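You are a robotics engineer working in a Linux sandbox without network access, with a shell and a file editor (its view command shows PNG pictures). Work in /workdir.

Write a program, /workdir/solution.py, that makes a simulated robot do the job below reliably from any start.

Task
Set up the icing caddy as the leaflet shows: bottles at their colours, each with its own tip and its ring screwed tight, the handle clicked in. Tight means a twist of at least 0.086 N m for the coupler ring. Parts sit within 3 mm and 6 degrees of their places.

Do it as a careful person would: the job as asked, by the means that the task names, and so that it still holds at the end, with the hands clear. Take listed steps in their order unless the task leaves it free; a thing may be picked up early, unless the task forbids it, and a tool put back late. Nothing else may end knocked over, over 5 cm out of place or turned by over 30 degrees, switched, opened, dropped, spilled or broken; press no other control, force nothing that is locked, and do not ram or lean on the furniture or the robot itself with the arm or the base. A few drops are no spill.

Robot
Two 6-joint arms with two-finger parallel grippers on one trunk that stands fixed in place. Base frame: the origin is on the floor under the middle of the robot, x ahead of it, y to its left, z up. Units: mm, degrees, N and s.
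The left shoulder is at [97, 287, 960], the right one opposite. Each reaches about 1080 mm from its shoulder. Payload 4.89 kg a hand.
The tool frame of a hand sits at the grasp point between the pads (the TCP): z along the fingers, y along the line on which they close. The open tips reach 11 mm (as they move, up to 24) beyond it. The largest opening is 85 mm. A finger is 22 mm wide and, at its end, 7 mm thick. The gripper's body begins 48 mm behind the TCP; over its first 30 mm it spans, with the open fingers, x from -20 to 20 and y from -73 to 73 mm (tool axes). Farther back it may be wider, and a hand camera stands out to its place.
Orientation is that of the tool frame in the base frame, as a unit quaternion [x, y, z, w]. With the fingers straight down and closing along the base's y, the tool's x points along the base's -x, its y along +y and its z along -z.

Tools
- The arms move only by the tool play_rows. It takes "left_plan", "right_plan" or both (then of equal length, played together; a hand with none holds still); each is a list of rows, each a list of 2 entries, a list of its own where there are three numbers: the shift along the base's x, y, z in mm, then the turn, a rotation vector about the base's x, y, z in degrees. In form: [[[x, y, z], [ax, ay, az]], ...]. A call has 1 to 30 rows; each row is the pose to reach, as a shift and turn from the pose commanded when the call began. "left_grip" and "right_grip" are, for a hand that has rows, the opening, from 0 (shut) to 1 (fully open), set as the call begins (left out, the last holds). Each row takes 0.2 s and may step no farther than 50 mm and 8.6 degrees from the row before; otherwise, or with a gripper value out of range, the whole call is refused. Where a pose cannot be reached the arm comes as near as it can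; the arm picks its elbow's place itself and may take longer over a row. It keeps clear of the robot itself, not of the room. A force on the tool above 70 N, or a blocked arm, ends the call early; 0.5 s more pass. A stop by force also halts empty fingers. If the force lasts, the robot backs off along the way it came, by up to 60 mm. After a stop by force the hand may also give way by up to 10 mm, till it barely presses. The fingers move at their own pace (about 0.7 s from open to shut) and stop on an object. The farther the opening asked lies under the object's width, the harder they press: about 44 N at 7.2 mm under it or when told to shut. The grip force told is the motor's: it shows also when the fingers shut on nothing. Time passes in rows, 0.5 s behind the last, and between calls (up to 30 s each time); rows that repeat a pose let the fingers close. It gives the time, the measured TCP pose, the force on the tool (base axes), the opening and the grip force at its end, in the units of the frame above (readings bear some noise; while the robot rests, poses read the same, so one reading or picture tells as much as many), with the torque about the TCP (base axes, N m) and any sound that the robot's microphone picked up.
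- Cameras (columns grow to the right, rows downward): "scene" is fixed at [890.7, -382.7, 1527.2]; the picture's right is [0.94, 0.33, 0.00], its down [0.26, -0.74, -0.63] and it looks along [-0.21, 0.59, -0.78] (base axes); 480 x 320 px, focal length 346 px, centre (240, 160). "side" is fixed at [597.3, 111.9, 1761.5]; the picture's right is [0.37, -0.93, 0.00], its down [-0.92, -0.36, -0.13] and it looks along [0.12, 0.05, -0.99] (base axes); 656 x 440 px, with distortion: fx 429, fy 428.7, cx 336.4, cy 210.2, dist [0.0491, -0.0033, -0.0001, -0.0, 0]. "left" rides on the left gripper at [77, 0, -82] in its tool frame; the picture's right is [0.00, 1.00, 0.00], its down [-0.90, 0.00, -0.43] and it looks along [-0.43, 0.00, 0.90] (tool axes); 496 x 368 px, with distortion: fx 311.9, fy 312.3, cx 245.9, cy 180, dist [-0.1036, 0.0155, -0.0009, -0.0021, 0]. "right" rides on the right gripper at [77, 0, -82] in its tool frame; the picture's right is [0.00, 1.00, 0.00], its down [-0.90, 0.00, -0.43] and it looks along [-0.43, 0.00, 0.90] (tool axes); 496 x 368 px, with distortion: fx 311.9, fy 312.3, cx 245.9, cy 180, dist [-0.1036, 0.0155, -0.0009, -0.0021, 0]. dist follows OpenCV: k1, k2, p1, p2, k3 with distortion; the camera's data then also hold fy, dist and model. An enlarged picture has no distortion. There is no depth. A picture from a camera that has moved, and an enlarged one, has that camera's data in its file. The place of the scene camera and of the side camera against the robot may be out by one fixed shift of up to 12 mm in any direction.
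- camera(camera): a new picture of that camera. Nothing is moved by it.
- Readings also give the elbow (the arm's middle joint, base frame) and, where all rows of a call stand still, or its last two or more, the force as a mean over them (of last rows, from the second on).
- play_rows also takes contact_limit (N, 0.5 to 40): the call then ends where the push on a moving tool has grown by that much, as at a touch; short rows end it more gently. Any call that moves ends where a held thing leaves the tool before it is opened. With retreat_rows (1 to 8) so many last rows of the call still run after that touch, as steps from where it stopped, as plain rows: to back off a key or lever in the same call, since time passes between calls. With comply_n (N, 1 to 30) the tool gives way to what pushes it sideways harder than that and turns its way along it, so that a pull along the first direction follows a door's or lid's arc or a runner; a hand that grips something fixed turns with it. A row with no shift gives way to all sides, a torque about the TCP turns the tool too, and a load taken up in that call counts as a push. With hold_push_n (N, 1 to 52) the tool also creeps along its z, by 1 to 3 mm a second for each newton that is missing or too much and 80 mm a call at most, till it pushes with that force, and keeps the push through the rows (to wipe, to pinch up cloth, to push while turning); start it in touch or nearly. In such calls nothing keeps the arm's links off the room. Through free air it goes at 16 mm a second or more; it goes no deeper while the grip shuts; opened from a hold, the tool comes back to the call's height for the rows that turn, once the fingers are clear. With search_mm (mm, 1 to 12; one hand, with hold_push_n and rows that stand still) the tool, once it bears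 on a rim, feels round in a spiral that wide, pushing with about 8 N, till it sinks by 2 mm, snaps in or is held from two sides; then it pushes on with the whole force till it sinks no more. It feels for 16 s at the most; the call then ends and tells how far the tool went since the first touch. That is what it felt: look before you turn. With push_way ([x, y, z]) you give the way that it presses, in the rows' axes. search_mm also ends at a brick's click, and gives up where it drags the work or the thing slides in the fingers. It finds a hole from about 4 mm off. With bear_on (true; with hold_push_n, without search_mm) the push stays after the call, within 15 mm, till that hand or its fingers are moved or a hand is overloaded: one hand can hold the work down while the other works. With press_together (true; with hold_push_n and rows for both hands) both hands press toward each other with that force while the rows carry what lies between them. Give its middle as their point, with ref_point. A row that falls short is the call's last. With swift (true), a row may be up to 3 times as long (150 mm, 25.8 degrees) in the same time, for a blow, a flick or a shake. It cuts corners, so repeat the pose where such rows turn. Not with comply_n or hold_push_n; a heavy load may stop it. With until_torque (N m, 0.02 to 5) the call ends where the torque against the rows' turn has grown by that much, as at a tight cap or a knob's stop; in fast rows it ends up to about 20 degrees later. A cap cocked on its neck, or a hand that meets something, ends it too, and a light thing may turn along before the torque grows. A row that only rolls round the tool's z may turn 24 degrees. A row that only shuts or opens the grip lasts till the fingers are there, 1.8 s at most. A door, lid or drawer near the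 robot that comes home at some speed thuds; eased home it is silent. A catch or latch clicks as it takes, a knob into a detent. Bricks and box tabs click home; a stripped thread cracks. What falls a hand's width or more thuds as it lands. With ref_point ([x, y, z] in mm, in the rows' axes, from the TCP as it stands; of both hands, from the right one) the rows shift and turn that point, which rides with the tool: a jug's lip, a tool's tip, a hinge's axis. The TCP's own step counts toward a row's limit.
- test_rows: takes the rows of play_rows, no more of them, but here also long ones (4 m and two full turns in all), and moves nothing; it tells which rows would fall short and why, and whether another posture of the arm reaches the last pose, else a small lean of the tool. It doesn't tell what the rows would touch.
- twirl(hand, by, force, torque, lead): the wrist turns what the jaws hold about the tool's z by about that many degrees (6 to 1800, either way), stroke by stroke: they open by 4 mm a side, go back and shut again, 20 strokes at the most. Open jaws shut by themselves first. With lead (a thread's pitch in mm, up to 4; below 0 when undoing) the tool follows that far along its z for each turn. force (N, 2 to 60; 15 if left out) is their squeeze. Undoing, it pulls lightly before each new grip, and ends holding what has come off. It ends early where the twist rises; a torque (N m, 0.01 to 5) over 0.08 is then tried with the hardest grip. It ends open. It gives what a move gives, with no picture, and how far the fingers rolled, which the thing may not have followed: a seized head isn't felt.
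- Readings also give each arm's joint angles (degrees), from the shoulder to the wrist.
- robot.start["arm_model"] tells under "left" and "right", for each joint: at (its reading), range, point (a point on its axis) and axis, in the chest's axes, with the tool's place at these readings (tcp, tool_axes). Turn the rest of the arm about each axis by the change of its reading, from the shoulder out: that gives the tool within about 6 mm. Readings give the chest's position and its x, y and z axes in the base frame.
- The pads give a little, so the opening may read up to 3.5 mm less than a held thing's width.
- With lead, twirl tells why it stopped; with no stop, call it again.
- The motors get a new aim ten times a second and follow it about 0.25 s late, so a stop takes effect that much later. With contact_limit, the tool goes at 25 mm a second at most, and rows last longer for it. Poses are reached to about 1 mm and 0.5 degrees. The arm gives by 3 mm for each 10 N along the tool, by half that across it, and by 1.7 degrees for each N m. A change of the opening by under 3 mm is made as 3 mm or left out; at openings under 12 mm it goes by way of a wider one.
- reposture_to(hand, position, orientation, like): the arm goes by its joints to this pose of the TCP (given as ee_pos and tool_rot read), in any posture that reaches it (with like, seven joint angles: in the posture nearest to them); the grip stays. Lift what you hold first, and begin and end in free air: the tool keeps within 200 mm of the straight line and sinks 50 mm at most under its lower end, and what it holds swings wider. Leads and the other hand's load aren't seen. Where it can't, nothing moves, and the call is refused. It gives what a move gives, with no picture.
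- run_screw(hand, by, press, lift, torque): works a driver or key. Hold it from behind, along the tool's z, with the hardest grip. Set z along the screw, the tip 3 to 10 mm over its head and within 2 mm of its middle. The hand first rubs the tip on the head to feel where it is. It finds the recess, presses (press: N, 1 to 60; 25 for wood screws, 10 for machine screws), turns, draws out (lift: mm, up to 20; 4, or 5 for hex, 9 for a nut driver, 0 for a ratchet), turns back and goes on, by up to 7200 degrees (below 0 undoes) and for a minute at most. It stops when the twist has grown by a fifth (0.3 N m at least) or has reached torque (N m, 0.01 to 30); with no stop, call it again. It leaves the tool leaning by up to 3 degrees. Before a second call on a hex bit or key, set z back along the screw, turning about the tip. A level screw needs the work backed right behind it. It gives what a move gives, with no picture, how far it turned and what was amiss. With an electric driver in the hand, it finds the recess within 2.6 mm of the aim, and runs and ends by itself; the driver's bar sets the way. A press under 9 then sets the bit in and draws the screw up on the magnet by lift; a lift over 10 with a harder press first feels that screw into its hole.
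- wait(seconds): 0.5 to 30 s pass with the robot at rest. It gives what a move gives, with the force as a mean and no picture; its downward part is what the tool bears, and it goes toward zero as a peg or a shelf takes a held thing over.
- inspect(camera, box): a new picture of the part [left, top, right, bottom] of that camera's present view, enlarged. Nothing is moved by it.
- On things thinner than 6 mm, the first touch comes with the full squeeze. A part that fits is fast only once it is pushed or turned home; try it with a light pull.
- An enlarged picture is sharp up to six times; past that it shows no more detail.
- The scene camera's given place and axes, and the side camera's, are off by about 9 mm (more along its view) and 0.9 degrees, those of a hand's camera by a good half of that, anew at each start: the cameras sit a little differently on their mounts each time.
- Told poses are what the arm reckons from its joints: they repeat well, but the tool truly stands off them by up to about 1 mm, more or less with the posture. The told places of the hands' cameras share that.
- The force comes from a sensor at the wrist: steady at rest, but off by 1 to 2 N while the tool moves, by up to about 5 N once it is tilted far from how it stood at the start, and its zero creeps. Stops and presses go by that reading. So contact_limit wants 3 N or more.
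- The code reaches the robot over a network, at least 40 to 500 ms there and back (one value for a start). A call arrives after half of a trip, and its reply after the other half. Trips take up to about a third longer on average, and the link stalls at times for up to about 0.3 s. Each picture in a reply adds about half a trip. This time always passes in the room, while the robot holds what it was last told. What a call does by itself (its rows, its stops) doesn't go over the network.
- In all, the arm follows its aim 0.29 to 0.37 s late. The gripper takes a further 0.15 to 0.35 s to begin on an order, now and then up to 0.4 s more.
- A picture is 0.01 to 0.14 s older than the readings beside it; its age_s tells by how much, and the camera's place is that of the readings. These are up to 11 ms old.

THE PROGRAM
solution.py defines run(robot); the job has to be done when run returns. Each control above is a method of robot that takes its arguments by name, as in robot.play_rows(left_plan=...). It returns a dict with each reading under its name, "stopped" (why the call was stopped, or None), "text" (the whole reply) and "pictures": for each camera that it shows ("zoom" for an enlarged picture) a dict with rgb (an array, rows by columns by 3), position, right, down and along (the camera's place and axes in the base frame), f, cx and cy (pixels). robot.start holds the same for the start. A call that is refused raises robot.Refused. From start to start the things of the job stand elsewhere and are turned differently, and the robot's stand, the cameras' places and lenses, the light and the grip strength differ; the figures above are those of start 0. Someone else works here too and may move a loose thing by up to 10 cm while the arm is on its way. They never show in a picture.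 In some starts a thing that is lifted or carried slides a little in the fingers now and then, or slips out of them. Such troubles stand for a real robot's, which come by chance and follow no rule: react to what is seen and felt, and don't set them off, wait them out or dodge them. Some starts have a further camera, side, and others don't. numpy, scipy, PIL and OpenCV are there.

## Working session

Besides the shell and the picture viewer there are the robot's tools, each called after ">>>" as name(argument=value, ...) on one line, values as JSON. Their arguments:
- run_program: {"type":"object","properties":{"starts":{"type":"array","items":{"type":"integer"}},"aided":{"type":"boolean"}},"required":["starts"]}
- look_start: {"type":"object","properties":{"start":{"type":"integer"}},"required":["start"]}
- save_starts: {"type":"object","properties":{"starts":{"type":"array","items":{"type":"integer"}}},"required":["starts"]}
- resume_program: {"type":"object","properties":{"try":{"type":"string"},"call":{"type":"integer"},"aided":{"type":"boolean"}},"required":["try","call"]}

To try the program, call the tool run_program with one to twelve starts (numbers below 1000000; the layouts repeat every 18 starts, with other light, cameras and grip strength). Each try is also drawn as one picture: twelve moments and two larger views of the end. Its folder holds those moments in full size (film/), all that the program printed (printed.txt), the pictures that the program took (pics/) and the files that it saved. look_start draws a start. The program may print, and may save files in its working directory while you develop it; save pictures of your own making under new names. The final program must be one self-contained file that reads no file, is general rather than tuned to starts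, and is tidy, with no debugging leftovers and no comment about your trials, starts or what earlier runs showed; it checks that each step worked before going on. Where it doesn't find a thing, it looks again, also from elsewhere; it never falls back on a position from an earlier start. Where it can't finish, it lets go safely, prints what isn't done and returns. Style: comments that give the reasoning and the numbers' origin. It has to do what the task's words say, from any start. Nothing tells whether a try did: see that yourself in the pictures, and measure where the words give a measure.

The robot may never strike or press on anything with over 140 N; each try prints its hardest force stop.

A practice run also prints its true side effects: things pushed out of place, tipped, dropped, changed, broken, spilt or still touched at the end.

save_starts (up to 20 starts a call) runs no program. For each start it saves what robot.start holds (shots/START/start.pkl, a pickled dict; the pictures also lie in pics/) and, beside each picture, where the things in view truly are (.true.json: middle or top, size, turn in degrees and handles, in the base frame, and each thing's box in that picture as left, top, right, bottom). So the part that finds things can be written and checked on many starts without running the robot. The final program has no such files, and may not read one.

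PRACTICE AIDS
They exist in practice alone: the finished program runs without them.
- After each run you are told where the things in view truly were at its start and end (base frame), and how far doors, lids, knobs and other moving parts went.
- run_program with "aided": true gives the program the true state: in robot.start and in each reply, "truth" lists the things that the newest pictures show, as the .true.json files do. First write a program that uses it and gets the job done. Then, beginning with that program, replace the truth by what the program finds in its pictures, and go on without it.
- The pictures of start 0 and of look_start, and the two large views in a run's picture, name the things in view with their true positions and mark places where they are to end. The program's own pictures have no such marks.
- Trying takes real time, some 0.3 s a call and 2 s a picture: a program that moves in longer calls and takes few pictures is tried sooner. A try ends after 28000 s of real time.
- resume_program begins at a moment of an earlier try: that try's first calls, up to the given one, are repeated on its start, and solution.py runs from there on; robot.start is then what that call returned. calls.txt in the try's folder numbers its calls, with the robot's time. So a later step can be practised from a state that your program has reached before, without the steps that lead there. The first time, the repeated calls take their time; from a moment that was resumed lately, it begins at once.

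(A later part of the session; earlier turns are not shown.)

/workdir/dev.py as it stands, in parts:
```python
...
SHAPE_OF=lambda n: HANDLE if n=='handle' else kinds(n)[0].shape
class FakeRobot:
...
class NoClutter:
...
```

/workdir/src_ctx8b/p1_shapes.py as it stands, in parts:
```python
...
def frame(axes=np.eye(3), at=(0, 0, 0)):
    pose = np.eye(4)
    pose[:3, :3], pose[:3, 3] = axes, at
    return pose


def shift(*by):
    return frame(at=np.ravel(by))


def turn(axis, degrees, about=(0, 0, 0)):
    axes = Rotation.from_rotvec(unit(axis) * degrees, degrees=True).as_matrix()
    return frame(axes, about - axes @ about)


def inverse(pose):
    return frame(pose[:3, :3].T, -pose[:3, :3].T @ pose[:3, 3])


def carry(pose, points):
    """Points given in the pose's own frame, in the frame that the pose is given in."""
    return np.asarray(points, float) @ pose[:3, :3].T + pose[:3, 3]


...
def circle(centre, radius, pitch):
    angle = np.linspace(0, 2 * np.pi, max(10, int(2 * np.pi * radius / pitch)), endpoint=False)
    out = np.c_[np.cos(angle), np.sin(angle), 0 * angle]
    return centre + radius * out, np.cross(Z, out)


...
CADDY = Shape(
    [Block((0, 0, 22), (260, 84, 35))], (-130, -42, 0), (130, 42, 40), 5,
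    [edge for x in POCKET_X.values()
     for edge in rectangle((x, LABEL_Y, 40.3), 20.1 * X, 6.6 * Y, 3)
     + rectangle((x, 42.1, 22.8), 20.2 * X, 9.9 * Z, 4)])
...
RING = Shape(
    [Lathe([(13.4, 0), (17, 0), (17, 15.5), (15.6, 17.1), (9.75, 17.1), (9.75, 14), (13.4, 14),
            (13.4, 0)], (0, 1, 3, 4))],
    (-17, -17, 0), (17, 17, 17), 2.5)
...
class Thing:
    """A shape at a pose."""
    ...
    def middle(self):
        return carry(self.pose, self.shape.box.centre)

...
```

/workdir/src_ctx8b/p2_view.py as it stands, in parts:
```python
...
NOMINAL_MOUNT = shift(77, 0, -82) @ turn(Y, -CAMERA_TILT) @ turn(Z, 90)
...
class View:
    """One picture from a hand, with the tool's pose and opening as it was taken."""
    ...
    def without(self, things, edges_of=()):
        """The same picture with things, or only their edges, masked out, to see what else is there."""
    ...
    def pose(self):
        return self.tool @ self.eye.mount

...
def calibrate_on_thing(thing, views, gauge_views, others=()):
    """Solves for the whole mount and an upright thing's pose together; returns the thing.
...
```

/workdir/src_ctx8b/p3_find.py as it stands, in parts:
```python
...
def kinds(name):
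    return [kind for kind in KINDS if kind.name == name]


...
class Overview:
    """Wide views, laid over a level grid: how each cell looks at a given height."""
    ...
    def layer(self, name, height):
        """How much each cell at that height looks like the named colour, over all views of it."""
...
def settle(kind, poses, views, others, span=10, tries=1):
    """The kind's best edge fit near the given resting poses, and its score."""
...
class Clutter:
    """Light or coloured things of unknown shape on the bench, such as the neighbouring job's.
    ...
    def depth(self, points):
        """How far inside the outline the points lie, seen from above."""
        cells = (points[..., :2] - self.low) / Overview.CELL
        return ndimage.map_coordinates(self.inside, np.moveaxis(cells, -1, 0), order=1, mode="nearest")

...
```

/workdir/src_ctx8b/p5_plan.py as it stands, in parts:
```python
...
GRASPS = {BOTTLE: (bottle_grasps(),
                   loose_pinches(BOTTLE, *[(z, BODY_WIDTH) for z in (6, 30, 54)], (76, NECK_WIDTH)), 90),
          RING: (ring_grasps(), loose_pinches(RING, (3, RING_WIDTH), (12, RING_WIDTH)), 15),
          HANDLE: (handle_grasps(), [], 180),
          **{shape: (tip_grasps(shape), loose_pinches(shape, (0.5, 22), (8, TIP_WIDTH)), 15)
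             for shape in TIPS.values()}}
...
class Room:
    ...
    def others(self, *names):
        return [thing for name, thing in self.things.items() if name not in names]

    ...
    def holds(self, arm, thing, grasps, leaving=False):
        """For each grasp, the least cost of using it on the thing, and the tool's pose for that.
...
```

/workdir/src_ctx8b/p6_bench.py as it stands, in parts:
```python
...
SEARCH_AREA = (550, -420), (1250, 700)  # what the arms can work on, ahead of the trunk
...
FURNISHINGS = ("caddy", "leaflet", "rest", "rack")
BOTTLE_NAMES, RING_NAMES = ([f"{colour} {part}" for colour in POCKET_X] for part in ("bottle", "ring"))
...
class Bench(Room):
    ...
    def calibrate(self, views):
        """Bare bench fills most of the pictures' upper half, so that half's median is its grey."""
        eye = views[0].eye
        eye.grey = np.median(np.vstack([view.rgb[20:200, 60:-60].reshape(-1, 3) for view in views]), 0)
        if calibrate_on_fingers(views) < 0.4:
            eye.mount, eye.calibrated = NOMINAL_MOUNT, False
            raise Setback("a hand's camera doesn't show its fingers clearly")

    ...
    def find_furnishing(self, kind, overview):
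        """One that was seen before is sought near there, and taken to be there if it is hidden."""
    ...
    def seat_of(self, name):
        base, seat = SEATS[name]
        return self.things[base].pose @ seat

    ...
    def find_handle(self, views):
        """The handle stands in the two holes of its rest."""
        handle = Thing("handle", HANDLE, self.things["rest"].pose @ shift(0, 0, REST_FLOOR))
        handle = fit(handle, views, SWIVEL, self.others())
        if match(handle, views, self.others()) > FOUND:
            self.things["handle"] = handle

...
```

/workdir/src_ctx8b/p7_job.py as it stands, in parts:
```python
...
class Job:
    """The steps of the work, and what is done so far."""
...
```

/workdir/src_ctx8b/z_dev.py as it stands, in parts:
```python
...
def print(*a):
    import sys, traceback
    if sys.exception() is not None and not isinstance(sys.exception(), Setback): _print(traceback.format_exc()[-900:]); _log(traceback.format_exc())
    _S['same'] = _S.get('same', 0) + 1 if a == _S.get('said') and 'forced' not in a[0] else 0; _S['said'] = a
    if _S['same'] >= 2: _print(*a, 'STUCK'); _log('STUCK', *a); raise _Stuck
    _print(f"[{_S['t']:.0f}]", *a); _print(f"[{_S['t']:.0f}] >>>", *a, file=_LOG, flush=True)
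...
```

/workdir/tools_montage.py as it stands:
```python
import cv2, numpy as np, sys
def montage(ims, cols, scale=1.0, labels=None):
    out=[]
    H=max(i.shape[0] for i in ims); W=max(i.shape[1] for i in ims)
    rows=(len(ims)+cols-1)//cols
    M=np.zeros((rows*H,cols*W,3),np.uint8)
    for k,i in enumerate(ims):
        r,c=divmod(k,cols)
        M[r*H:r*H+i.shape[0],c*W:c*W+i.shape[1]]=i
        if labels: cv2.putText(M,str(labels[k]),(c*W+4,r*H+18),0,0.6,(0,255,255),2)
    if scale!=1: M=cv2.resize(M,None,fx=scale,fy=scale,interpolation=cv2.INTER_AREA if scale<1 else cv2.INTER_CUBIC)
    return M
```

```bash
cd /workdir && cat src/z_dev.py; cat dev.py; cat build.sh; ls runs/038_start433/pics | wc -l; ls runs/038_start433/pics | grep right | head -40
```

```text
# ======================================= DEV ONLY =======================================
import time as _time, pickle as _pickle
np.set_printoptions(precision=1, suppress=True, linewidth=200)
_S = dict(n=0, t=0.0, views=[], truth=None, calls=0)
def heading(v): return np.degrees(np.arctan2(v[1], v[0]))
def _pose(p):
    return f"{p[:3,3]} tilt {angle_between(p[:3,2],Z):.1f} hd {heading(p[:3,0]):.1f}"
_print = print
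class _Stuck(BaseException): pass
_LOG = open('log.txt', 'w')
def print(*a):
    import sys, traceback
    if sys.exception() is not None and not isinstance(sys.exception(), Setback): _print(traceback.format_exc()[-900:]); _log(traceback.format_exc())
    _S['same'] = _S.get('same', 0) + 1 if a == _S.get('said') and 'forced' not in a[0] else 0; _S['said'] = a
    if _S['same'] >= 2: _print(*a, 'STUCK'); _log('STUCK', *a); raise _Stuck
    _print(f"[{_S['t']:.0f}]", *a); _print(f"[{_S['t']:.0f}] >>>", *a, file=_LOG, flush=True)
def _log(*a): _print(f"[{_S['t']:.0f}]", *a, file=_LOG, flush=True)
def _draw(view, things, others, tag):
    if view.eye.grey is None: return
    im = np.clip(view.rgb / view.eye.grey * 95, 0, 255).astype(np.uint8)[:, :, ::-1].copy()
    for t in things:
        p, n = seen_edges(t, view, [o for o in others if o.name != t.name])
        for u in view.project(p): cv2.circle(im, tuple((u * 8).astype(int)), 6, (0, 0, 255), -1, cv2.LINE_AA, 3)
    _S['n'] += 1
    cv2.putText(im, f"{_S['n']} t{_S['t']:.0f} {tag}", (3, 14), 0, 0.5, (0, 255, 255), 1)
    cv2.imwrite(f"d{_S['n']:03d}.jpg", im)
def _wrap(owner, name, before=None, after=None):
    old = owner[name] if isinstance(owner, dict) else getattr(owner, name)
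    def new(*a, **k):
        if before: before(*a, **k)
        r = old(*a, **k)
        if after: after(r, *a, **k)
        return r
    if isinstance(owner, dict): owner[name] = new
    else: setattr(owner, name, new)
def _read(r, arm, reply):
    _S['t'] = reply['time_s']
    extra = [l[:150] for l in reply['text'].split('\n') if l and not l.startswith(('time_s', 'left_', 'right_', 'chest', 'left joints allow', 'right joints allow', 'stopped in row', 'stops so far'))]
    st = reply['stopped']
    if (st or extra) and reply['time_s'] > 0:
        _log('   ', arm.side[0], arm.pose[:3, 3], 'F', arm.force, 'Tz', arm.torque[2], 'w', arm.opening, 'g', arm.squeeze, '|', 'touch' if st and 'as much as was asked' in st else (st or '')[:110], extra or '')
_wrap(Arm, 'read', after=_read)
def _pic(v, arm, *a, **k):
    _S['last'] = v
    if len(_S['views']) < 400: _S['views'].append(dict(t=_S['t'], side=arm.side, pic={k: x for k, x in v.picture.items()}, tool=v.tool, opening=v.opening, load=None if arm.load is None else (arm.load.name, arm.load.pose), truth=_S['truth'], things={n: t.pose for n, t in _S['job'].bench.things.items()}))
_wrap(Arm, 'picture', after=_pic)
_wrap(Job, '__init__', after=lambda r, job, robot: _S.update(job=job))
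def _surveyed(r, b):
    _log('survey', b.surveys, 'level', round(b.level, 1), 'wall', round(b.wall), 'mount', (b.left.eye.mount - NOMINAL_MOUNT)[:3, 3], 'cpu', round(_time.process_time()))
    _log('     ', '; '.join(f"{n} {t.middle.round()}" + (f" tilt {t.tilt:.0f}" if t.tilt > 5 and n != 'leaflet' else '') for n, t in b.things.items() if n not in b.fitted))
_wrap(Bench, 'survey', after=_surveyed)
_wrap(globals(), 'find', after=lambda r, kind, *a, **k: _S.setdefault('finds', []).append(f"{kind.name}:" + '/'.join(f'{s:.2f}' for s, _ in r[:3])))
_wrap(Bench, 'find_parts', after=lambda r, *a: _log('     ', ' '.join(_S.pop('finds', []))))
def _agree(r, thing, views, others):
    if len(views) == 2:
        c = max(colour_agreement(k.skin, thing, views, others) for k in kinds(thing.name))
        _log('  close', thing.name, thing.middle, 'tilt', round(thing.tilt), f'edges {match(thing, views, others):.2f} colour {c:.2f}', 'MISTAKEN' if r else '')
        for v in views[:1 if 'ring' in thing.name else 2]: _draw(v, [thing], others, 'close ' + thing.name)
    elif r: _log('  MISTAKEN', thing.name)
_wrap(globals(), 'mistaken', after=_agree)
_old_refit = Bench.refit
def _refit(b, arm, name, *a, **k):
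    old = b.things[name]
    try:
        return _old_refit(b, arm, name, *a, **k)
    finally:
        new = b.things.get(name, old); o = b.hiding(arm, name)
        _log('  refit', name, 'd', new.middle - old.middle, 'turn', rotation_vector(new.pose @ inverse(old.pose)), f"m {match(new, [_S['last']], o):.2f}", f"#{_S['n']+1}")
        _draw(_S['last'], [new], o, 'refit ' + name)
Bench.refit = _refit
def _truth_of(thing):
    if not _S['truth']: return None
    key = {'handle': 'caddy handle', 'caddy': 'icing caddy'}.get(thing.name) or ('ring' if 'ring' in thing.name else thing.name.replace(' ', ' icing '))
    c = [t for t in _S['truth'] if key in t['name']]
    return min(c, key=lambda t: np.linalg.norm(t['centre'] - thing.middle)) if c else None
_old_ml = Job.measure_load
def _ml(job, arm):
    expected = arm.load
    _old_ml(job, arm)
    if expected.shape is HANDLE: _S['views'][-1]['tag'] = 'end'
    r, new = arm.load, arm.held; t = _truth_of(new)
    tr = '' if t is None else f"TRUE d {carry(inverse(arm.pose), t['centre']) - r.middle} tilt {t['tilt']} (believed {new.tilt:.0f})"
    _log('  in hand', r.name, 'd', r.middle - expected.middle, 'turn', rotation_vector(r.pose @ inverse(expected.pose)), f"m {match(expected.at(arm.pose @ expected.pose), [_S['last']]):.2f}->{match(new, [_S['last']]):.2f}", 'w', arm.opening, 'g', arm.squeeze, f"#{_S['n']+1}", tr)
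    _draw(_S['last'], [new], [], 'load ' + r.name)
Job.measure_load = _ml
_wrap(Bench, 'check_fitted', before=lambda b, name, views: _S.setdefault('finds', []).append(f"<{name} {match(b.things[name], views, b.others(name)):.2f}>"), after=lambda r, b, name, views: name in b.fitted or _log('UNFITTED', name))
class _Robot:
    def __init__(s, r): s.r = r; s.start = r.start; s.Refused = r.Refused
    def __getattr__(s, n):
        def call(**k):
            o = getattr(s.r, n)(**k)
            if o.get('truth') and o.get('pictures'): _S['truth'] = o['truth']
            return o
        return call
_wrap(Job, 'take', before=lambda job, t: _log('TAKE', t.thing.name, t.arm.side, f'cost {t.cost:.1f} open {t.grasp.opening} lean {angle_between(t.tool[:3,2],-Z):.0f} yaw {wrap(heading(t.tool[:3,0])-180):.0f} -> lean {angle_between((t.goal@t.grasp.pose)[:3,2],-Z):.0f} yaw {wrap(heading((t.goal@t.grasp.pose)[:3,0])-180):.0f}', t.goal[:3, 3]))
_wrap(Job, 'lower', after=lambda r, job, arm, *a: _log(f'  lowered {r:.1f}'))
_wrap(Job, 'screw', before=lambda job, name: _log('SCREW', name))
_DROP = {}#DROP
def _drop(r, job, t):
    name, arm = t.thing.name, t.arm
    rng = _S.setdefault('rng', np.random.default_rng(int(job.left.lens['rgb'].sum()) % 99991))
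    if name in _S.setdefault('dropped', set()) or rng.random() >= _DROP.get(name.split()[-1], 0): return
    _S['dropped'].add(name)
    route = job.bench.route(arm, shift(0, 0, HOVER) @ t.goal @ inverse(arm.load.pose), arm.opening)
    way = np.cumsum([np.linalg.norm((b - a)[:3, 3]) for a, b in zip([arm.pose, *route], route)])
    if 'late' in _DROP and t.goal[2, 3] > job.bench.level + 5:
        back = rng.uniform(-50, _DROP['late'])
        k = min(int(np.searchsorted(way, way[-1] - back)), len(route) - 1)
        if back < 0: route = route + [shift(0, 0, back * (0.5 if 'bottle' in name else 1) * (0.3 if 'ring' in name else 1)) @ route[-1]] * 2; k = len(route) - 1
    else: k = min(int(np.searchsorted(way, rng.uniform(0, _DROP.get('way', 200)))), len(route) - 1)
    if k: arm.go(route[:k])
    arm.load = None
    _log('FORCED DROP', name, arm.pose[:3, 3])
    arm.play(route[k:k + 1], arm.opening + 12); arm.grip(arm.opening + 3)
    raise Setback('forced drop')
_wrap(Job, 'take', after=_drop)
def _skew(job, arm, size):
    rng = _S.setdefault('rng', np.random.default_rng(int(job.left.lens['rgb'].sum()) % 99991))
    a = rng.uniform(-1, 1, 4) * (8, 4, 3, 3) * size; g = GRIP_Z * Z; ld = arm.load; _log('SKEW', a)
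    arm.load = ld.at(shift(a[2], 0, a[3]) @ turn(Y, a[1], carry(ld.pose, g)) @ ld.pose @ turn(X, a[0], g))
def _seat_test(job, arm, goal):
    _skew(job, arm, 1)
    goal = job.insert(arm, goal, 'caddy', *ENTRIES[HANDLE]); _log('IN CADDY')
    arm.go([shift(0, 0, 40) @ arm.pose], step=8)
    _skew(job, arm, 0.7)
    _S['rounds'] = _S.get('rounds', 0) + 1
    if _S['rounds'] == 2:
        job.let_go(arm); job.bench.park(arm); raise _Stuck
    raise Setback('forced put-back')
if _DROP.get('only'):
    del STEPS[:3]
    Job.seat = _seat_test
elif _DROP.get('skew'): _wrap(Job, 'take', after=lambda r, job, t: t.thing.name == 'handle' and _skew(job, t.arm, _DROP['skew']))
def _tumbled(r, kind, point, views, others):
    if not r: _log('  tumble', kind.name, point, 'nothing'); return
    s, t = apart(r)[0]; tr = _truth_of(t)
    _log('  tumble', kind.name, 'seed', point.round(), '->', t.middle, f'tilt {t.tilt:.0f} score {s:.2f}', f"#{_S['n']+1}", tr and f"TRUE {tr['centre']} {tr['tilt']}")
    for v in views[:2]: _draw(v, [t], others, 'tumble ' + kind.name)
_wrap(globals(), 'tumble', after=_tumbled)
_wrap(Bench, 'check_seat', after=lambda r, b, name, views: name in b.fitted and _log('ADOPTED', name))
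def _lost(r, b):
    for n in SEATS:
        if n not in b.things:
            _S['lost'] = _S.get('lost', 0) + 1
            key = 'caddy handle' if n == 'handle' else 'ring' if 'ring' in n else n.replace(' ', ' icing ')
            _log('LOST', n, [(t['centre'], t['tilt']) for t in _S['truth'] or [] if key in t['name']])
_wrap(Bench, 'survey', after=_lost)
_old_run = run
def run(robot):
    try:
        _old_run(_Robot(robot))
    except _Stuck:
        pass
    finally:
        j = _S['job']
        _log('end cpu', round(_time.process_time()))
        for v in _S['views']: v['pic']['rgb'] = cv2.imencode('.png', v['pic']['rgb'])[1]
        _pickle.dump(dict(views=_S['views'], eyes={a.side: (a.eye.mount, a.eye.grey) for a in (j.left, j.right)}, level=j.bench.level), open('dev.pkl', 'wb'))
import glob,pickle,sys,time
exec(''.join(open(f).read() for f in sorted(glob.glob('/workdir/src/p*.py'))))
from tools_montage import montage
np.set_printoptions(precision=2,suppress=True,linewidth=220)
def mkview(d,eye):
    c=d['cam']; Rc=np.c_[c['right'],c['down'],c['along']]; u,_,vt=np.linalg.svd(Rc)
    tool=frame(u@vt@NOMINAL_MOUNT[:3,:3].T,d['p'])
    v=View(c,tool,d['w'],eye); v.tag=d['tag']; return v
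def loadset(s):
    D,T=pickle.load(open(f'/workdir/data/{s}.pkl','rb')); eye=Eye()
    V=[mkview(d,eye) for d in D]
    eye.grey=np.median(np.vstack([v.rgb[20:200,60:-60].reshape(-1,3) for v in V if v.tag=='survey']),0)
    return V,T,eye
def draw(view,things,scale=1,others=()):
    im=np.clip(view.rgb/view.eye.grey*95,0,255).astype(np.uint8)[:,:,::-1]
    im=cv2.resize(im,None,fx=scale,fy=scale,interpolation=cv2.INTER_CUBIC).copy()
    for t in things:
        p,n=seen_edges(t,view,[o for o in list(things)+list(others) if o is not t])
        for u in view.project(p): cv2.circle(im,tuple(((u+.5)*scale*8-4).astype(int)),6,(0,0,255),-1,cv2.LINE_AA,3)
    m=cv2.resize(view.mask(),None,fx=scale,fy=scale,interpolation=cv2.INTER_NEAREST).astype(np.uint8)
    cv2.drawContours(im,cv2.findContours(m,cv2.RETR_LIST,cv2.CHAIN_APPROX_NONE)[0],-1,(0,255,0),1)
    return im
def calibrated(s):
    import os
    V,T,eye=loadset(s); S=[v for v in V if v.tag=='survey']; A=[v for v in V if v.tag in('survey','calib','calibz')]
    calibrate_on_fingers(S); c=np.array(T['icing caddy']['centre'])
    cad=calibrate_on_thing(Thing('caddy',CADDY,shift(c-[0,0,20])@turn(Z,90)),A,S)
    return V,T,eye,cad
def truth_thing(name,t,off=np.zeros(3)):
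    c=np.array(t['centre'])+off; R=turn(Z,t['yaw'])
    if 'tip' in name: sh=TIPS[name.split()[0]]
    elif 'ring' in name: sh=RING
    elif 'icing bottle' in name: sh=BOTTLE
    elif name=='nozzle stand': sh=RACK
    elif name=='handle rest': sh=REST; R=turn(Z,t['yaw']+90)
    elif name=='caddy handle': sh=HANDLE
    elif name=='icing caddy': sh=CADDY; R=turn(Z,t['yaw']+180)
    else: return None
    if sh in (RING,BOTTLE,HANDLE): c=c+[0,0,.5]
    return Thing(name,sh,shift(c)@R@shift(-sh.box.centre))
def quick(s):
    V,T,eye=loadset(s); m,cp=pickle.load(open('/workdir/data/mounts.pkl','rb'))[s]; eye.mount=m; eye.calibrated=True
    off=cp[:3,3]+[0,0,20]-T['icing caddy']['centre']
    return V,T,eye,Thing('caddy',CADDY,cp),off
ALL=list(range(18,36))+[36,41,43]
TN={'caddy':'icing caddy','rack':'nozzle stand','rest':'handle rest','ring':'coupler ring','handle':'caddy handle'}
def truths(T,name):
    n=TN.get(name) or name.replace(' ',' icing ')
    return [t for k,t in T.items() if k.startswith(n)]
SHAPE_OF=lambda n: HANDLE if n=='handle' else kinds(n)[0].shape
class FakeRobot:
    def __init__(s,k=0): s.start=pickle.load(open(f'/workdir/shots/{k%18}/start.pkl','rb'))
class NoClutter:
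    name='clutter'
    def distance(s,p,e=None): return np.full(p.shape[:-1],99.)
def loadrun(run):
    run=sorted(glob.glob(f'/workdir/runs/{run}*'))[-1]; d=pickle.load(open(run+'/dev.pkl','rb')); eyes={}
    for side,(m,g) in d['eyes'].items():
        e=eyes[side]=Eye(); e.mount,e.grey,e.calibrated=m,g,True
    V=[]
    for v in d['views']:
        v['pic']['rgb']=cv2.imdecode(v['pic']['rgb'],1); w=View(v['pic'],v['tool'],v['opening'],eyes[v['side']])
        w.t=v['t']; w.side_ok=v['side']=='left'; w.things={n:Thing(n,SHAPE_OF(n),p) for n,p in v['things'].items()}; w.truth=v.get('truth')
        w.load=v['load'] and Thing(v['load'][0],SHAPE_OF(v['load'][0]),v['load'][1]); V.append(w)
    job=Job(FakeRobot(int(run.split('start')[1]))); job.left.eye,job.right.eye=eyes['left'],eyes['right']
    b=job.bench; b.level=d['level']; b.things=dict(V[-1].things); b.clutter=NoClutter()
    b.wall=b.things['rest'].middle[1]+95 if 'rest' in b.things else 600
    return V,job
def close_cases(pat='*'):
    for f in sorted(glob.glob(f'/workdir/data/close_{pat}.pkl')):
        L,eyes,level=pickle.load(open(f,'rb'))
        for t,name,vs in L:
            V=[]
            for v in vs:
                e=Eye(); e.mount,e.grey=eyes[v['side']]; e.calibrated=True
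                pic=dict(v['pic'],rgb=cv2.imdecode(v['pic']['rgb'],1)); V.append(View(pic,v['tool'],v['opening'],e))
            things={n:Thing(n,SHAPE_OF(n),p) for n,p in vs[0]['things'].items()}; seed=things.pop(name)
            key='ring' if 'ring' in name else name.replace(' ',' icing ')
            tr=[x for x in vs[-1]['truth'] if key in x['name'] and np.linalg.norm(x['centre']-seed.middle)<25]
            yield f.split('close_')[1][:-4]+f'@{t}',name,seed,V,things,level,(tr[0] if tr else None)
def prep(run,t=1e9):
    """the bench as it was believed at the end of the last survey before t, with clutter"""
    V,job=loadrun(run); b=job.bench
    W=[v for v in V if v.dist is not None and v.load is None and v.opening>80 and v.side_ok and v.t<=t][-9:]
    b.things=dict([v for v in V if v.t<=t][-1].things); b.wall=b.things['rest'].middle[1]+95
    first=[v for v in V if 'handle' in v.things][0].things
    b.ground=np.vstack([carry(x.pose,x.shape.bounds)[:,:2] for n,x in first.items() if n!='leaflet' and 'tip' not in n])
    ov=Overview(W,*SEARCH_AREA); b.clutter=Clutter(ov.without([x for x in b.others() if 'tip' not in x.name]),b.level)
    return V,job,b,W,ov
def stray_cases():
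    for f in sorted(glob.glob('/workdir/runs/02[1-9]_*/samples.pkl')):
        d=pickle.load(open(f,'rb')); e=Eye(); (e.mount,e.grey),e.calibrated=d['eye'],True
        for k,s in enumerate(d['samples']):
            V=[View(dict(v['pic'],rgb=cv2.imdecode(v['pic']['rgb'],1)),v['tool'],v['opening'],e) for v in s['views']]
            things={n:Thing(n,SHAPE_OF(n),p) for n,p in s['views'][0]['things'].items()}
            yield f.split('/')[3][4:]+f'#{k}',s,V,things,d
def tipcase(r):
    e=Eye(); e.mount,e.grey=r['eye']; e.calibrated=True
    V=[View(dict(v['pic'],rgb=cv2.imdecode(v['pic']['rgb'],1)),v['tool'],v['opening'],e) for v in r['views']]
    return V,{n:Thing(n,SHAPE_OF(n),p) for n,p in r['things'].items()}
#!/bin/bash
# build.sh [final | "{'tip':1}"]
cd /workdir
python - "$1" <<'PY'
import glob,sys
parts=[open(f).read().strip('\n') for f in sorted(glob.glob('src/p*.py'))]
text='\n\n\n'.join(parts)+'\n'
if sys.argv[1]!='final': text+=open('src/z_dev.py').read().replace('{}#DROP',sys.argv[1] or '{}')
open('solution.py','w').write(text)
PY
python -c "import runpy; runpy.run_path('solution.py')" && wc -l solution.py
908
000_right.json
000_right.png
243_right.json
243_right.png
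245_right.json
245_right.png
247_right.json
247_right.png
249_right.json
249_right.png
251_right.json
251_right.png
```

```bash
cd /workdir && sed -n 175,290p src/p7_job.py; cat src/p4_arm.py
```

```text
        arm, bench, bottle = self.left, self.bench, SEATS[name][0]
        before = bench.things[name]
        tool = bench.mid_stroke(arm, before, [name, bottle, tip_of(bottle)])
        bench.travel(arm, shift(0, 0, HOVER) @ tool, STROKE_OPENING)
        bench.refit(arm, "caddy", SWIVEL + RISE)
        ring = bench.refit(arm, name)
        tool, axis = shift(ring.middle - before.middle) @ tool, ring.pose[:3, 3]
        self.come_down(arm, tool, name)
        for stroke in range(11):  # the thread is two turns long, which is eight strokes
            arm.go(self.arc(arm, tool, axis, STROKE / 2, 5.5), within=0.6)
            self.close_on(arm, ring, RING_WIDTH)
            idle, start = arm.torque[2], arm.pose
            # The stop takes 0.35 s to act, so the rows get short before the ring can be home.
            stopped = arm.play(self.arc(arm, tool, axis, -STROKE / 2, 5 if stroke < 7 else 2, THREAD_PITCH),
                               until_torque=0.06)
            twist = self.tighten(arm, axis, idle) if stopped else 0.0
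            sunk = shift(0, 0, THREAD_PITCH * rotation_vector(arm.pose @ inverse(start))[2] / 360)
            tool, bench.things[name] = sunk @ tool, ring.at(sunk @ bench.things[name].pose)
            arm.grip(STROKE_OPENING)
            if twist > TIGHT_ENOUGH:
                break
        arm.go(self.arc(arm, tool, axis, 0, 5.5))
        arm.go([shift(0, 0, HOVER) @ arm.pose], step=12)
        # A ring that is cocked on its thread gets stiff too, but it stays high on the neck.
        home = bench.refit(arm, bottle).pose @ shift(0, 0, RING_HOME)
        bench.things[name] = ring.at(shift(0, 0, bench.things[name].pose[2, 3] - home[2, 3]) @ home)
        high = bench.refit(arm, name, RISE).pose[2, 3] - home[2, 3]
        if twist <= TIGHT_ENOUGH or high > THREAD_PITCH:
            raise Setback(f"the {name} didn't screw down")
        self.tight.add(name)
        print(f"The ring on the {bottle} is tight, at {twist:.2f} N m.")

    def arc(self, arm, tool, axis, to, step, lead=0.0):
        """Poses round the upright axis, from the arm's present turn against `tool` to another."""
        now = rotation_vector(arm.pose @ inverse(tool))[2]
        return [shift(0, 0, lead * (angle - now) / 360) @ turn(Z, angle, axis) @ tool
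                for angle in np.linspace(now, to, int(abs(to - now) / step) + 2)[1:]]

    def tighten(self, arm, axis, idle):
        """Goes on in small steps till the standing twist is enough, eases off and returns that twist."""
        for _ in range(15):
            if arm.torque[2] - idle >= TIGHT:
                break
            arm.nudge(turn(Z, -1.5, axis))
        twist = arm.torque[2] - idle
        for _ in range(4):  # the arm and the pads are wound up, and would jerk as the fingers open
            arm.nudge(turn(Z, 1, axis))
        return twist

    # Choosing how

    def ways_in(self, thing, goal):
        """The way straight into the part's place, if any. A hand that leans far sees little of that."""
        transfers = self.bench.plans(self.left, thing, [goal])
        for transfer in transfers:
            transfer.cost += 60 * (angle_between((transfer.goal @ transfer.grasp.pose)[:3, 2], -Z) > 51)
        return transfers

    def stances_for(self, thing):
        """The poses in which a detour may leave the part."""
        stances = headings(np.eye(4), 30, 90 if thing.shape is BOTTLE else 1)
        if thing.tilt > 30:
            stances += headings(LYING[thing.shape], 45)
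        if thing.tilt > 30 and thing.shape in TIPS.values():
            # Set on its rim at 20 degrees, half of what topples it, a tip rights itself.
            stances += headings(resting(thing.shape, turn(Y, 20)), 45)
        return stances

    def detours_for(self, thing, goal):
        """First legs to a free spot, each at the cost of the whole way from there to the goal.

        A part that can't be turned into any stance is moved as it is, and left to settle.
        """
        bench = self.bench
        spots = bench.free_spots(3, 0 * X, 0.05) + bench.free_spots(1, thing.middle, 0.4)
        for stances in self.stances_for(thing), headings(resting(thing.shape, thing.pose), 90):
            stops = [shift(spot) @ stance for spot in spots for stance in stances]
            transfers = bench.plans(self.left, thing, stops) + bench.plans(self.right, thing, stops)
            if transfers:
                break
        for transfer in transfers:
            onward = self.ways_in(thing.at(transfer.goal), goal)
            # With no way in yet, its top should face the robot, where the hand can lean over it.
            transfer.cost += onward[0].cost if onward else 200 + angle_between(transfer.goal[:3, 2], -X) / 5
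            transfer.cost += (10 + 5 * (transfer.arm is self.right)
                              + np.linalg.norm(transfer.goal[:3, 3] - thing.middle) / 100)
        return transfers

    def bring(self, names):
        """Brings one of the parts to its place, or nearer to it.

        A way that costs under 25 has room all round and is taken at once; over 35, it is so tight or
        so far out that it pays to set the part down elsewhere first.
        """
        bench = self.bench
        goals = {name: bench.seat_of(name) for name in names if name in bench.things}
        if not goals:
            raise Setback(f"the {names[0]} isn't in sight")
        direct = []
        for name, goal in goals.items():
            direct += self.ways_in(bench.things[name], goal)
            if direct and direct[-1].cost < 25:
                break
        options = list(direct)
        if min([transfer.cost for transfer in direct], default=np.inf) > 35 and self.detours < MOST_DETOURS:
            for name, goal in goals.items():
                options += self.detours_for(bench.things[name], goal) if name != "handle" else []
        if not options:
            raise Setback(f"no hand can get at the {name}")
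        transfer = min(options, key=lambda transfer: transfer.cost)
        if not transfer.arm.eye.calibrated:
            bench.calibrate_right()
        self.take(transfer)
        if transfer in direct:
            self.seat(transfer.arm, transfer.goal)
        else:
# ---------------------------------------------------------------------------------------------
# The arms
# ---------------------------------------------------------------------------------------------

class Setback(Exception):
    """A step didn't go as planned. It is tried again after a fresh look at the bench."""


# Link lengths, from the joint positions in robot.start["arm_model"].
UPPER_ARM, FOREARM, WRIST_ASIDE, WRIST_LINK, WRIST_TO_TCP = 425.0, 392.2, 134.0, 100.0, 242.0
LONGEST_SPAN = 814.5   # shoulder to wrist, with the elbow still bent by 9 degrees
SPIN_LIMIT = 168.0     # the last joint ends at 175 degrees either way
OPEN = 85.0
DOWN = turn(Y, 180)    # fingers straight down, the camera on the robot's side
PARKED = {"left": shift(480, 350, 1080) @ DOWN, "right": shift(400, -450, 1080) @ DOWN}  # off the bench


def hand_balls(opening):
    """Balls (x, y, z, radius) that fill the hand; those away from the pads include a margin."""
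    y, end = opening / 2, finger_reach(opening)
    finger = np.vstack([
        lattice((-10, 0, 10), (y + 1, y + 6.5), (end - 1,), (1,)),
        lattice((-7, 0, 7), (y + 3.75,), end - np.array([5, 13, 22, 32]), (4,)),
        lattice((0,), (y + 7.5,), end - np.array([16, 26, 36]), (6.5,)),
        lattice((-10, 10), (y + 10,), (end - 46,), (10,)),
        lattice((0,), (y + 22,), (end - 48,), (12,)),
        lattice((0,), (y / 2 + 36,), (end / 2 - 58,), (17,)),
        lattice((0,), (18, 50), (-72,), (24,))])
    body = lattice((0,), (0,), (-112, -155, -198), (45,))
    return np.vstack([finger, finger * (1, -1, 1, 1), body,
                      [(-38, 0, -103, 24), (55, 0, -118, 20), (81, 0, -101, 27)]])  # plug, camera


class Posture:
    """Where the joints are, elbow up, for each of a stack of tool poses."""
    RADII = np.array([55] * 5 + [45] * 4 + [55])  # of the balls that fill wrist, forearm and elbow

    def __init__(self, arm, tools):
        x, z = tools[:, :3, 0], tools[:, :3, 2]
        centre = tools[:, :3, 3] - WRIST_TO_TCP * z
        flat = (centre - arm.shoulder)[:, :2]
        self.pan = np.arctan2(flat[:, 1], flat[:, 0]) + arm.sign * np.arcsin(
            np.minimum(WRIST_ASIDE / np.linalg.norm(flat, axis=1), 1))
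        self.out = np.c_[np.cos(self.pan), np.sin(self.pan), 0 * self.pan]
        left = np.cross(Z, self.out)
        link, aside = unit(np.cross(z, left)), arm.sign * left
        corner = centre - WRIST_LINK * link
        wrist = corner + WRIST_ASIDE * aside
        self.span = np.linalg.norm(wrist - arm.shoulder, axis=1)
        along = np.minimum((self.span + (UPPER_ARM ** 2 - FOREARM ** 2) / self.span) / 2, UPPER_ARM)
        straight = unit(wrist - arm.shoulder)
        elbow = (arm.shoulder + along[:, None] * straight
                 + np.sqrt(UPPER_ARM ** 2 - along ** 2)[:, None] * np.cross(straight, left))
        self.spin = np.degrees(np.arctan2((np.cross(x, link) * z).sum(1), -(x * link).sum(1)))
        # With the tool nearly along the elbow's axis, the wrist would have to flip.
        self.sound = (abs(self.spin) < SPIN_LIMIT) & (abs((z * left).sum(1)) < 0.88) & (self.span > 330)
        self.balls = np.stack([centre, centre + 25 * link, corner, corner - 15 * aside, wrist + 12 * aside]
                              + [wrist + share * (elbow - wrist) for share in (0.2, 0.4, 0.6, 0.8, 1)], 1)


def between(a, b, step=45.0, twist=None):
    """Poses from a (left out) to b, at most `step` mm and 6 degrees apart.

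    That keeps inside a row's limits of 50 mm and 8.6 degrees. The turn is split into a tilt and a
    `twist` about the vertical, so what is upright at both ends stays upright on the way.
    """
    if twist is None:
        twist = rotation_vector(b @ inverse(a))[2]
    tilt, way = rotation_vector(turn(Z, -twist) @ b @ inverse(a)), (b - a)[:3, 3]
    count = int(max(np.linalg.norm(way) / step, np.hypot(twist, np.linalg.norm(tilt)) / 6)) + 1
    shares = np.arange(1, count + 1)[:, None] / count
    turns = (Rotation.from_rotvec(shares * twist * Z, degrees=True)
             * Rotation.from_rotvec(shares * tilt, degrees=True)).as_matrix()
    return [frame(axes @ a[:3, :3], a[:3, 3] + share * way) for axes, share in zip(turns, shares)]


class Arm:
    """One arm's moves and readings, and the pictures of its hand."""

    def __init__(self, robot, side):
        self.robot, self.side, self.sign = robot, side, 1 if side == "left" else -1
        self.shoulder = np.add(robot.start["chest position"], robot.start["arm_model"][side]["point"][0])
        self.lens, self.eye = robot.start["pictures"][side], Eye()
        idle = PARKED["right" if side == "left" else "left"][:3, 3]
        self.other_hand = Bar(idle + 60 * Z, idle + 400 * Z, 120)
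        self.load = None  # what the fingers hold, posed in the tool's frame
        self.read(robot.start)

    def read(self, reply):
        """Takes over a reply's readings; returns why its call was stopped, or None."""
        self.pose = frame(Rotation.from_quat(reply[self.side + "_tool_rot"]).as_matrix(),
                          reply[self.side + "_ee_pos"])
        self.opening, self.squeeze = reply[self.side + "_grip_width"], reply[self.side + "_grasp_force"]
        self.force, self.torque = (np.array(reply[f"{self.side}_wrist_{key}"]) for key in ("force", "torque"))
        self.heard = "heard" in reply["text"]
        return reply["stopped"]

    @property
    def held(self):
        return self.load.at(self.pose @ self.load.pose)

    def play(self, poses, opening=None, step=45.0, **how):
        """Takes the tool through the poses; returns why it was stopped, or None."""
        poses = [pose for a, b in zip([self.pose, *poses], poses) for pose in between(a, b, step)]
        if opening is not None:
            how[self.side + "_grip"] = float(np.clip(opening / OPEN, 0, 1))
        for first in range(0, len(poses), 28):  # a call takes 30 rows; 28 stay under half a turn
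            how[self.side + "_plan"] = [
                [(pose - self.pose)[:3, 3].tolist(), rotation_vector(pose @ inverse(self.pose)).tolist()]
                for pose in poses[first:first + 28]]
            stopped = self.read(self.robot.play_rows(**how))
            if stopped:
                return stopped
        return None

    def go(self, poses, opening=None, step=45.0, within=3.0):
        """A move through free air that has to end within so many mm of its last pose."""
        goal = poses[-1]
        for _ in range(3):
            stopped = self.play([*poses, goal, goal], opening, step)  # the repeats let the arm settle
            if stopped:
                raise Setback(f"the {self.side} arm was stopped: {stopped}")
            miss = max(np.linalg.norm((goal - self.pose)[:3, 3]),
                       2 * np.linalg.norm(rotation_vector(goal @ inverse(self.pose))))
            if miss < within:
                return
            poses, opening = [], None
        if miss > 4:
            raise Setback(f"the {self.side} arm fell short of its aim")

    def feel(self, goal, newtons, step=4.0):
        """A slow move that ends at the first touch; tells whether there was one."""
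        return bool(self.play([goal], step=step, contact_limit=newtons))

    def nudge(self, motion):
        """A small motion from the pose last commanded, which adds to a push that is already on."""
        row = [(motion @ self.pose - self.pose)[:3, 3].tolist(), rotation_vector(motion).tolist()]
        return self.read(self.robot.play_rows(**{self.side + "_plan": [row] * 4}))

    def grip(self, opening):
        self.read(self.robot.play_rows(**{self.side + "_plan": [[[0, 0, 0], [0, 0, 0]]],
                                          self.side + "_grip": float(np.clip(opening / OPEN, 0, 1))}))

    def picture(self, close_on=None, margin=12.0):
        """A view from this hand: the whole one, or one enlarged round a thing."""
        if close_on is None:
            picture = self.robot.camera(camera=self.side)["pictures"][self.side]
        else:
            wide = View(self.lens, self.pose, self.opening, self.eye)
            pixels = wide.project(carry(close_on.pose, close_on.shape.bounds)).clip(0, wide.size)
            needed = np.ptp(pixels, axis=0) + 2 * margin * wide.pixels_per_mm(close_on.middle)
            size = wide.size * np.clip((needed / wide.size).max(), 1 / 6, 1)  # sharp up to six times
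            low = np.clip((pixels.min(0) + pixels.max(0) - size) / 2, 0, wide.size - size)
            box = np.r_[low, low + size].astype(int).tolist()
            picture = self.robot.inspect(camera=self.side, box=box)["pictures"]["zoom"]
        # The picture's axes tell the tool's turn more finely than the rounded quaternion does.
        axes = Rotation.from_matrix(np.c_[picture["right"], picture["down"], picture["along"]]).as_matrix()
        return View(picture, frame(axes @ NOMINAL_MOUNT[:3, :3].T, self.pose[:3, 3]), self.opening, self.eye)
```

```bash
cd /workdir && ls runs/038_start433/pics | grep png | awk -F_ '$1>=225 && $1<=345' | tr '\n' ' '; cat mv.py; grep -n "class Clutter" -A42 src/p3_find.py
```

```text
228_zoom.png 229_zoom.png 230_zoom.png 237_zoom.png 238_zoom.png 243_right.png 245_right.png 247_right.png 249_right.png 251_right.png 255_zoom.png 267_left.png 269_left.png 271_left.png 273_left.png 275_left.png 277_left.png 279_left.png 281_left.png 284_left.png 286_zoom.png 288_zoom.png 291_zoom.png 293_zoom.png 295_zoom.png 297_zoom.png 299_zoom.png 301_zoom.png 306_left.png 308_left.png 310_left.png 312_left.png 314_left.png 317_left.png 319_left.png 321_left.png 324_left.png 326_zoom.png 328_zoom.png 330_zoom.png 332_zoom.png 335_zoom.png 337_zoom.png 339_zoom.png 341_zoom.png 345_left.png import sys,glob
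from tools_montage import *
run=glob.glob(f'runs/{sys.argv[1]}*')[0]
f=sorted(x for x in glob.glob(run+'/pics/*.png') if not x.split('/')[-1].startswith('000'))
a=int(sys.argv[2]) if len(sys.argv)>2 else 0; b=int(sys.argv[3]) if len(sys.argv)>3 else 12
cols=int(sys.argv[4]) if len(sys.argv)>4 else 3; sc=float(sys.argv[5]) if len(sys.argv)>5 else 1
print(len(f),'pictures'); f=f[a:b]
ims=[cv2.resize(cv2.imread(x),(496,369)) for x in f]
cv2.imwrite('v/a.png',montage(ims,cols,sc,[x.split('/')[-1][:-4] for x in f]))
221:class Clutter:
222-    """Light or coloured things of unknown shape on the bench, such as the neighbouring job's.
223-
224-    Only their ground plan is known, so they count as rising steeply from their outline, 3 mm for
225-    each mm, to as high as the leaflet, the tallest thing on the bench.
226-    """
227-    name = "clutter"
228-
229-    def __init__(self, overview, level):
230-        covered = np.pad(overview.layer("clutter", level) > 0.55, 20, "edge")
231-        covered = ndimage.binary_fill_holes(ndimage.binary_closing(covered, iterations=3))
232-        covered = ndimage.binary_opening(covered, np.ones((12, 12)))  # drops what is ring-sized
233-        # Grey pieces of them pass for bench, so bays in the outline count too, up to 140 mm wide.
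234-        self.inside = depth_inside(depth_inside(covered) > -70)[20:-20, 20:-20] - 70
235-        self.low, self.level = overview.low, level
236-
237-    def depth(self, points):
238-        """How far inside the outline the points lie, seen from above."""
239-        cells = (points[..., :2] - self.low) / Overview.CELL
240-        return ndimage.map_coordinates(self.inside, np.moveaxis(cells, -1, 0), order=1, mode="nearest")
241-
242-    def distance(self, points, exact_within=None):
243-        depth, height = self.depth(points), points[..., 2] - self.level
244-        return np.maximum.reduce([-depth, (height - 15 - 3 * depth) / np.hypot(1, 3), height - 270])
245-
246-
247-def apart(found):
248-    """The (score, thing) entries, best first, less those at the place of a better one."""
249-    found = best_first(found)
250-    return [(score, thing) for k, (score, thing) in enumerate(found)
251-            if all(np.linalg.norm(thing.middle - better.middle) > 15 for _, better in found[:k])]
252-
253-
254-def find(kind, views, overview, level, others, allowed, count=1):
255-    """The likeliest things of that kind, best first, each with a score from edges and colours."""
256-    seeds = overview.candidates(kind, level, allowed)[:count + 3]
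257-    fits = [settle(kind, poses, views, others, tries=3)
258-            for colour, poses in seeds if colour > 0.4 * seeds[0][0]]
259-    for rack in others:
260-        if rack.shape is RACK and kind.shape in TIPS.values():  # tips may stand anywhere on it
261-            fits += [settle(kind, [rack.pose @ shift(x, 0, RACK_TOP)], views, others, span=26)
262-                     for x in (-50, 0, 50)]
263-    small = [other for other in others if other.shape.box.half.max() < 20]
```

```bash
cd /workdir && python - <<'E'
from tools_montage import *
r='runs/038_start433/pics/'
n=['255_zoom','275_left','277_left','286_zoom','288_zoom','291_zoom','293_zoom','295_zoom','297_zoom','299_zoom','301_zoom','326_zoom']
cv2.imwrite('v/a.png',montage([cv2.resize(cv2.imread(r+x+'.png'),(496,369)) for x in n],4,0.72,n))
E
```

```text
(no output)
```

View /workdir/v/a.png

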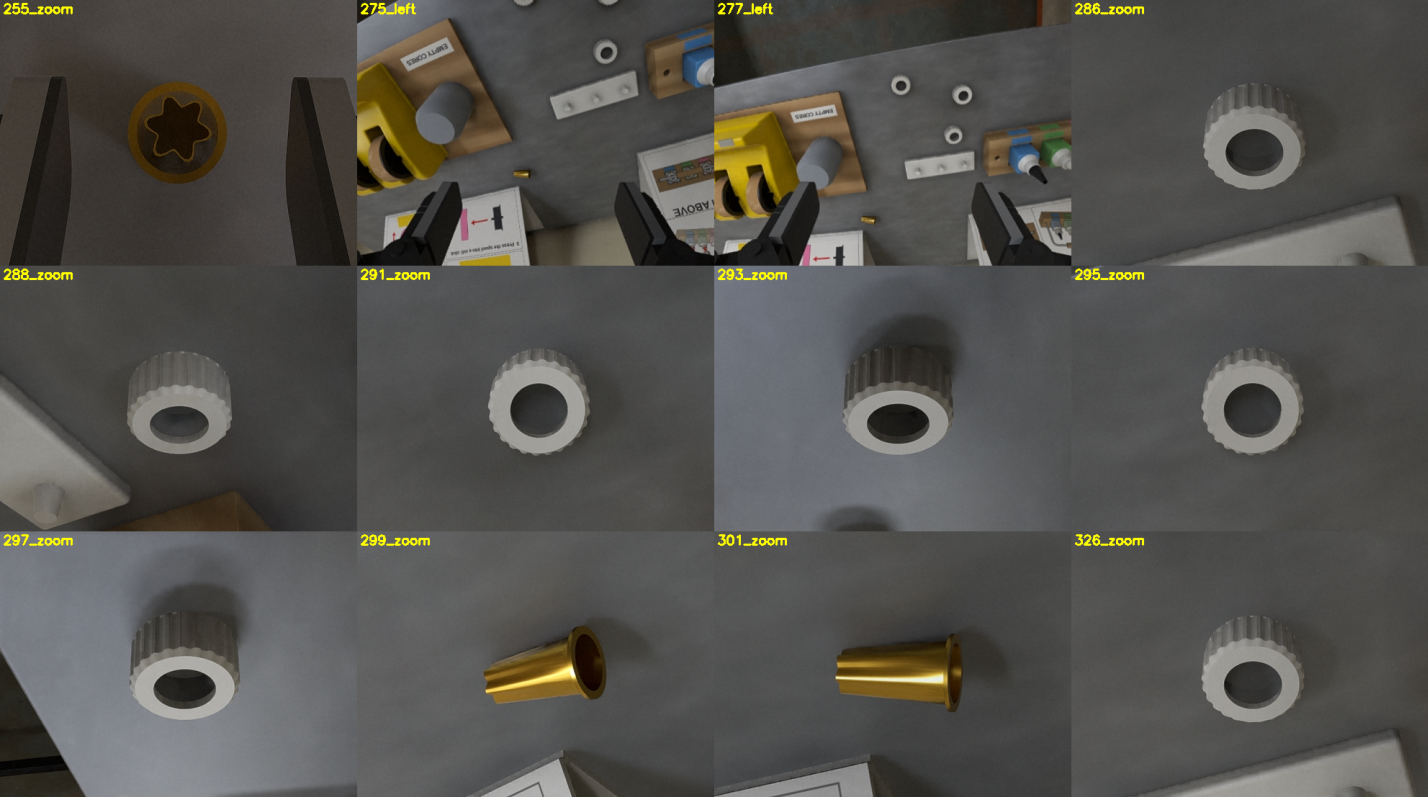

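```bash
cd /workdir && cat runs/038_start433/pics/275_left.json | head -c 700; echo; cat > t_433.py <<'E'
from dev import *
import json
def load(run,ns,eye):
    V=[]
    for n in ns:
        f=glob.glob(f'runs/{run}/pics/{n:03d}_*.json')[0]; c=json.load(open(f))
        c={k:(np.array(v) if isinstance(v,list) else v) for k,v in c.items()}
        c['rgb']=cv2.imread(f[:-4]+'png')[:,:,::-1].copy()
        Rc=np.c_[c['right'],c['down'],c['along']]; u,_,vt=np.linalg.svd(Rc)
        tool=frame(u@vt,c['position'])@inverse(NOMINAL_MOUNT)
        V.append(View(c,tool,85.,eye))
    return V
def state():
    job=Job(FakeRobot(433)); b=job.bench; eye=job.left.eye
    W=load('038_start433',[267,269,271,273,275,277,279,281,284],eye); C=load('038_start433',[299,301],eye)
    b.calibrate(W[:7])
    cad=calibrate_on_thing(Thing('caddy',CADDY,shift(836,200,740)@turn(Z,90)),W,W)
    b.level=cad.pose[2,3]; b.things={'caddy':cad}; ov=Overview(W,*SEARCH_AREA)
    for n in FURNISHINGS[1:]: b.find_furnishing(*kinds(n),ov)
    for n in BOTTLE_NAMES+['black tip','silver tip']:
        b.things[n]=Thing(n,SHAPE_OF(n),b.seat_of(n)); b.fitted.add(n)
    for n,p in zip(RING_NAMES,[(785,7),(704,29),(667,-81)]): b.things[n]=Thing(n,RING,shift(*p,b.level))
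    b.find_handle(W)
    b.ground=np.vstack([carry(t.pose,t.shape.bounds)[:,:2] for t in b.others('leaflet')]); b.wall=b.things['rest'].middle[1]+95
    b.clutter=Clutter(ov.without(b.others()),b.level)
    kind=kinds('gold tip')[0]
    e,t=settle(kind,[shift(988,-215,b.level)@s for s in kind.stances],C,b.others(),span=14,tries=6)
    b.things['gold tip']=t
    return job,b,ov,t
if __name__=='__main__':
    job,b,ov,t=state(); print(t.middle,t.pose[:3,2],b.level,'clutter depth',b.clutter.depth(t.middle[None]))
    im=np.dstack([ov.layer('clutter',b.level)*255]*3).astype(np.uint8); im[b.clutter.inside>0,2]=255; im[b.clutter.inside>0,1]//=2
    c=((t.middle[:2]-ov.low)/ov.CELL).astype(int); cv2.circle(im,(c[1],c[0]),3,(0,255,0),-1)
    cv2.imwrite('v/a.png',cv2.resize(im[::-1,::-1],None,fx=3,fy=3,interpolation=cv2.INTER_NEAREST))
    for label,cl in (('clutter',b.clutter),('none',NoClutter())):
        b.clutter=cl
        for arm in (job.left,job.right):
            for k in (0,1):
                c,T=b.holds(arm,t,GRASPS[t.shape][k]); print(label,arm.side,k,np.isfinite(c).sum(),c.min())
E
python t_433.py
```

```text
{"position": [663.7, -59.0, 1097.5], "right": [0.3431, 0.9393, 0.0004], "down": [0.7661, -0.2802, 0.5785], "along": [0.5435, -0.1982, -0.8157], "f": 311.9, "cx": 245.9, "cy": 180.0, "fy": 312.3, "dist": [-0.1036, 0.0155, -0.0009, -0.0021, 0], "model": "radial", "age_s": 0.09}
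[ 987.73 -213.62  748.39] [-0.17 -0.97 -0.16] 739.9328987285279 clutter depth [-61.75]
clutter left 0 0 inf
clutter left 1 0 inf
clutter right 0 0 inf
clutter right 1 0 inf
none left 0 0 inf
none left 1 0 inf
none right 0 28 0.22005518453981981
none right 1 18 0.9376423446141822
```

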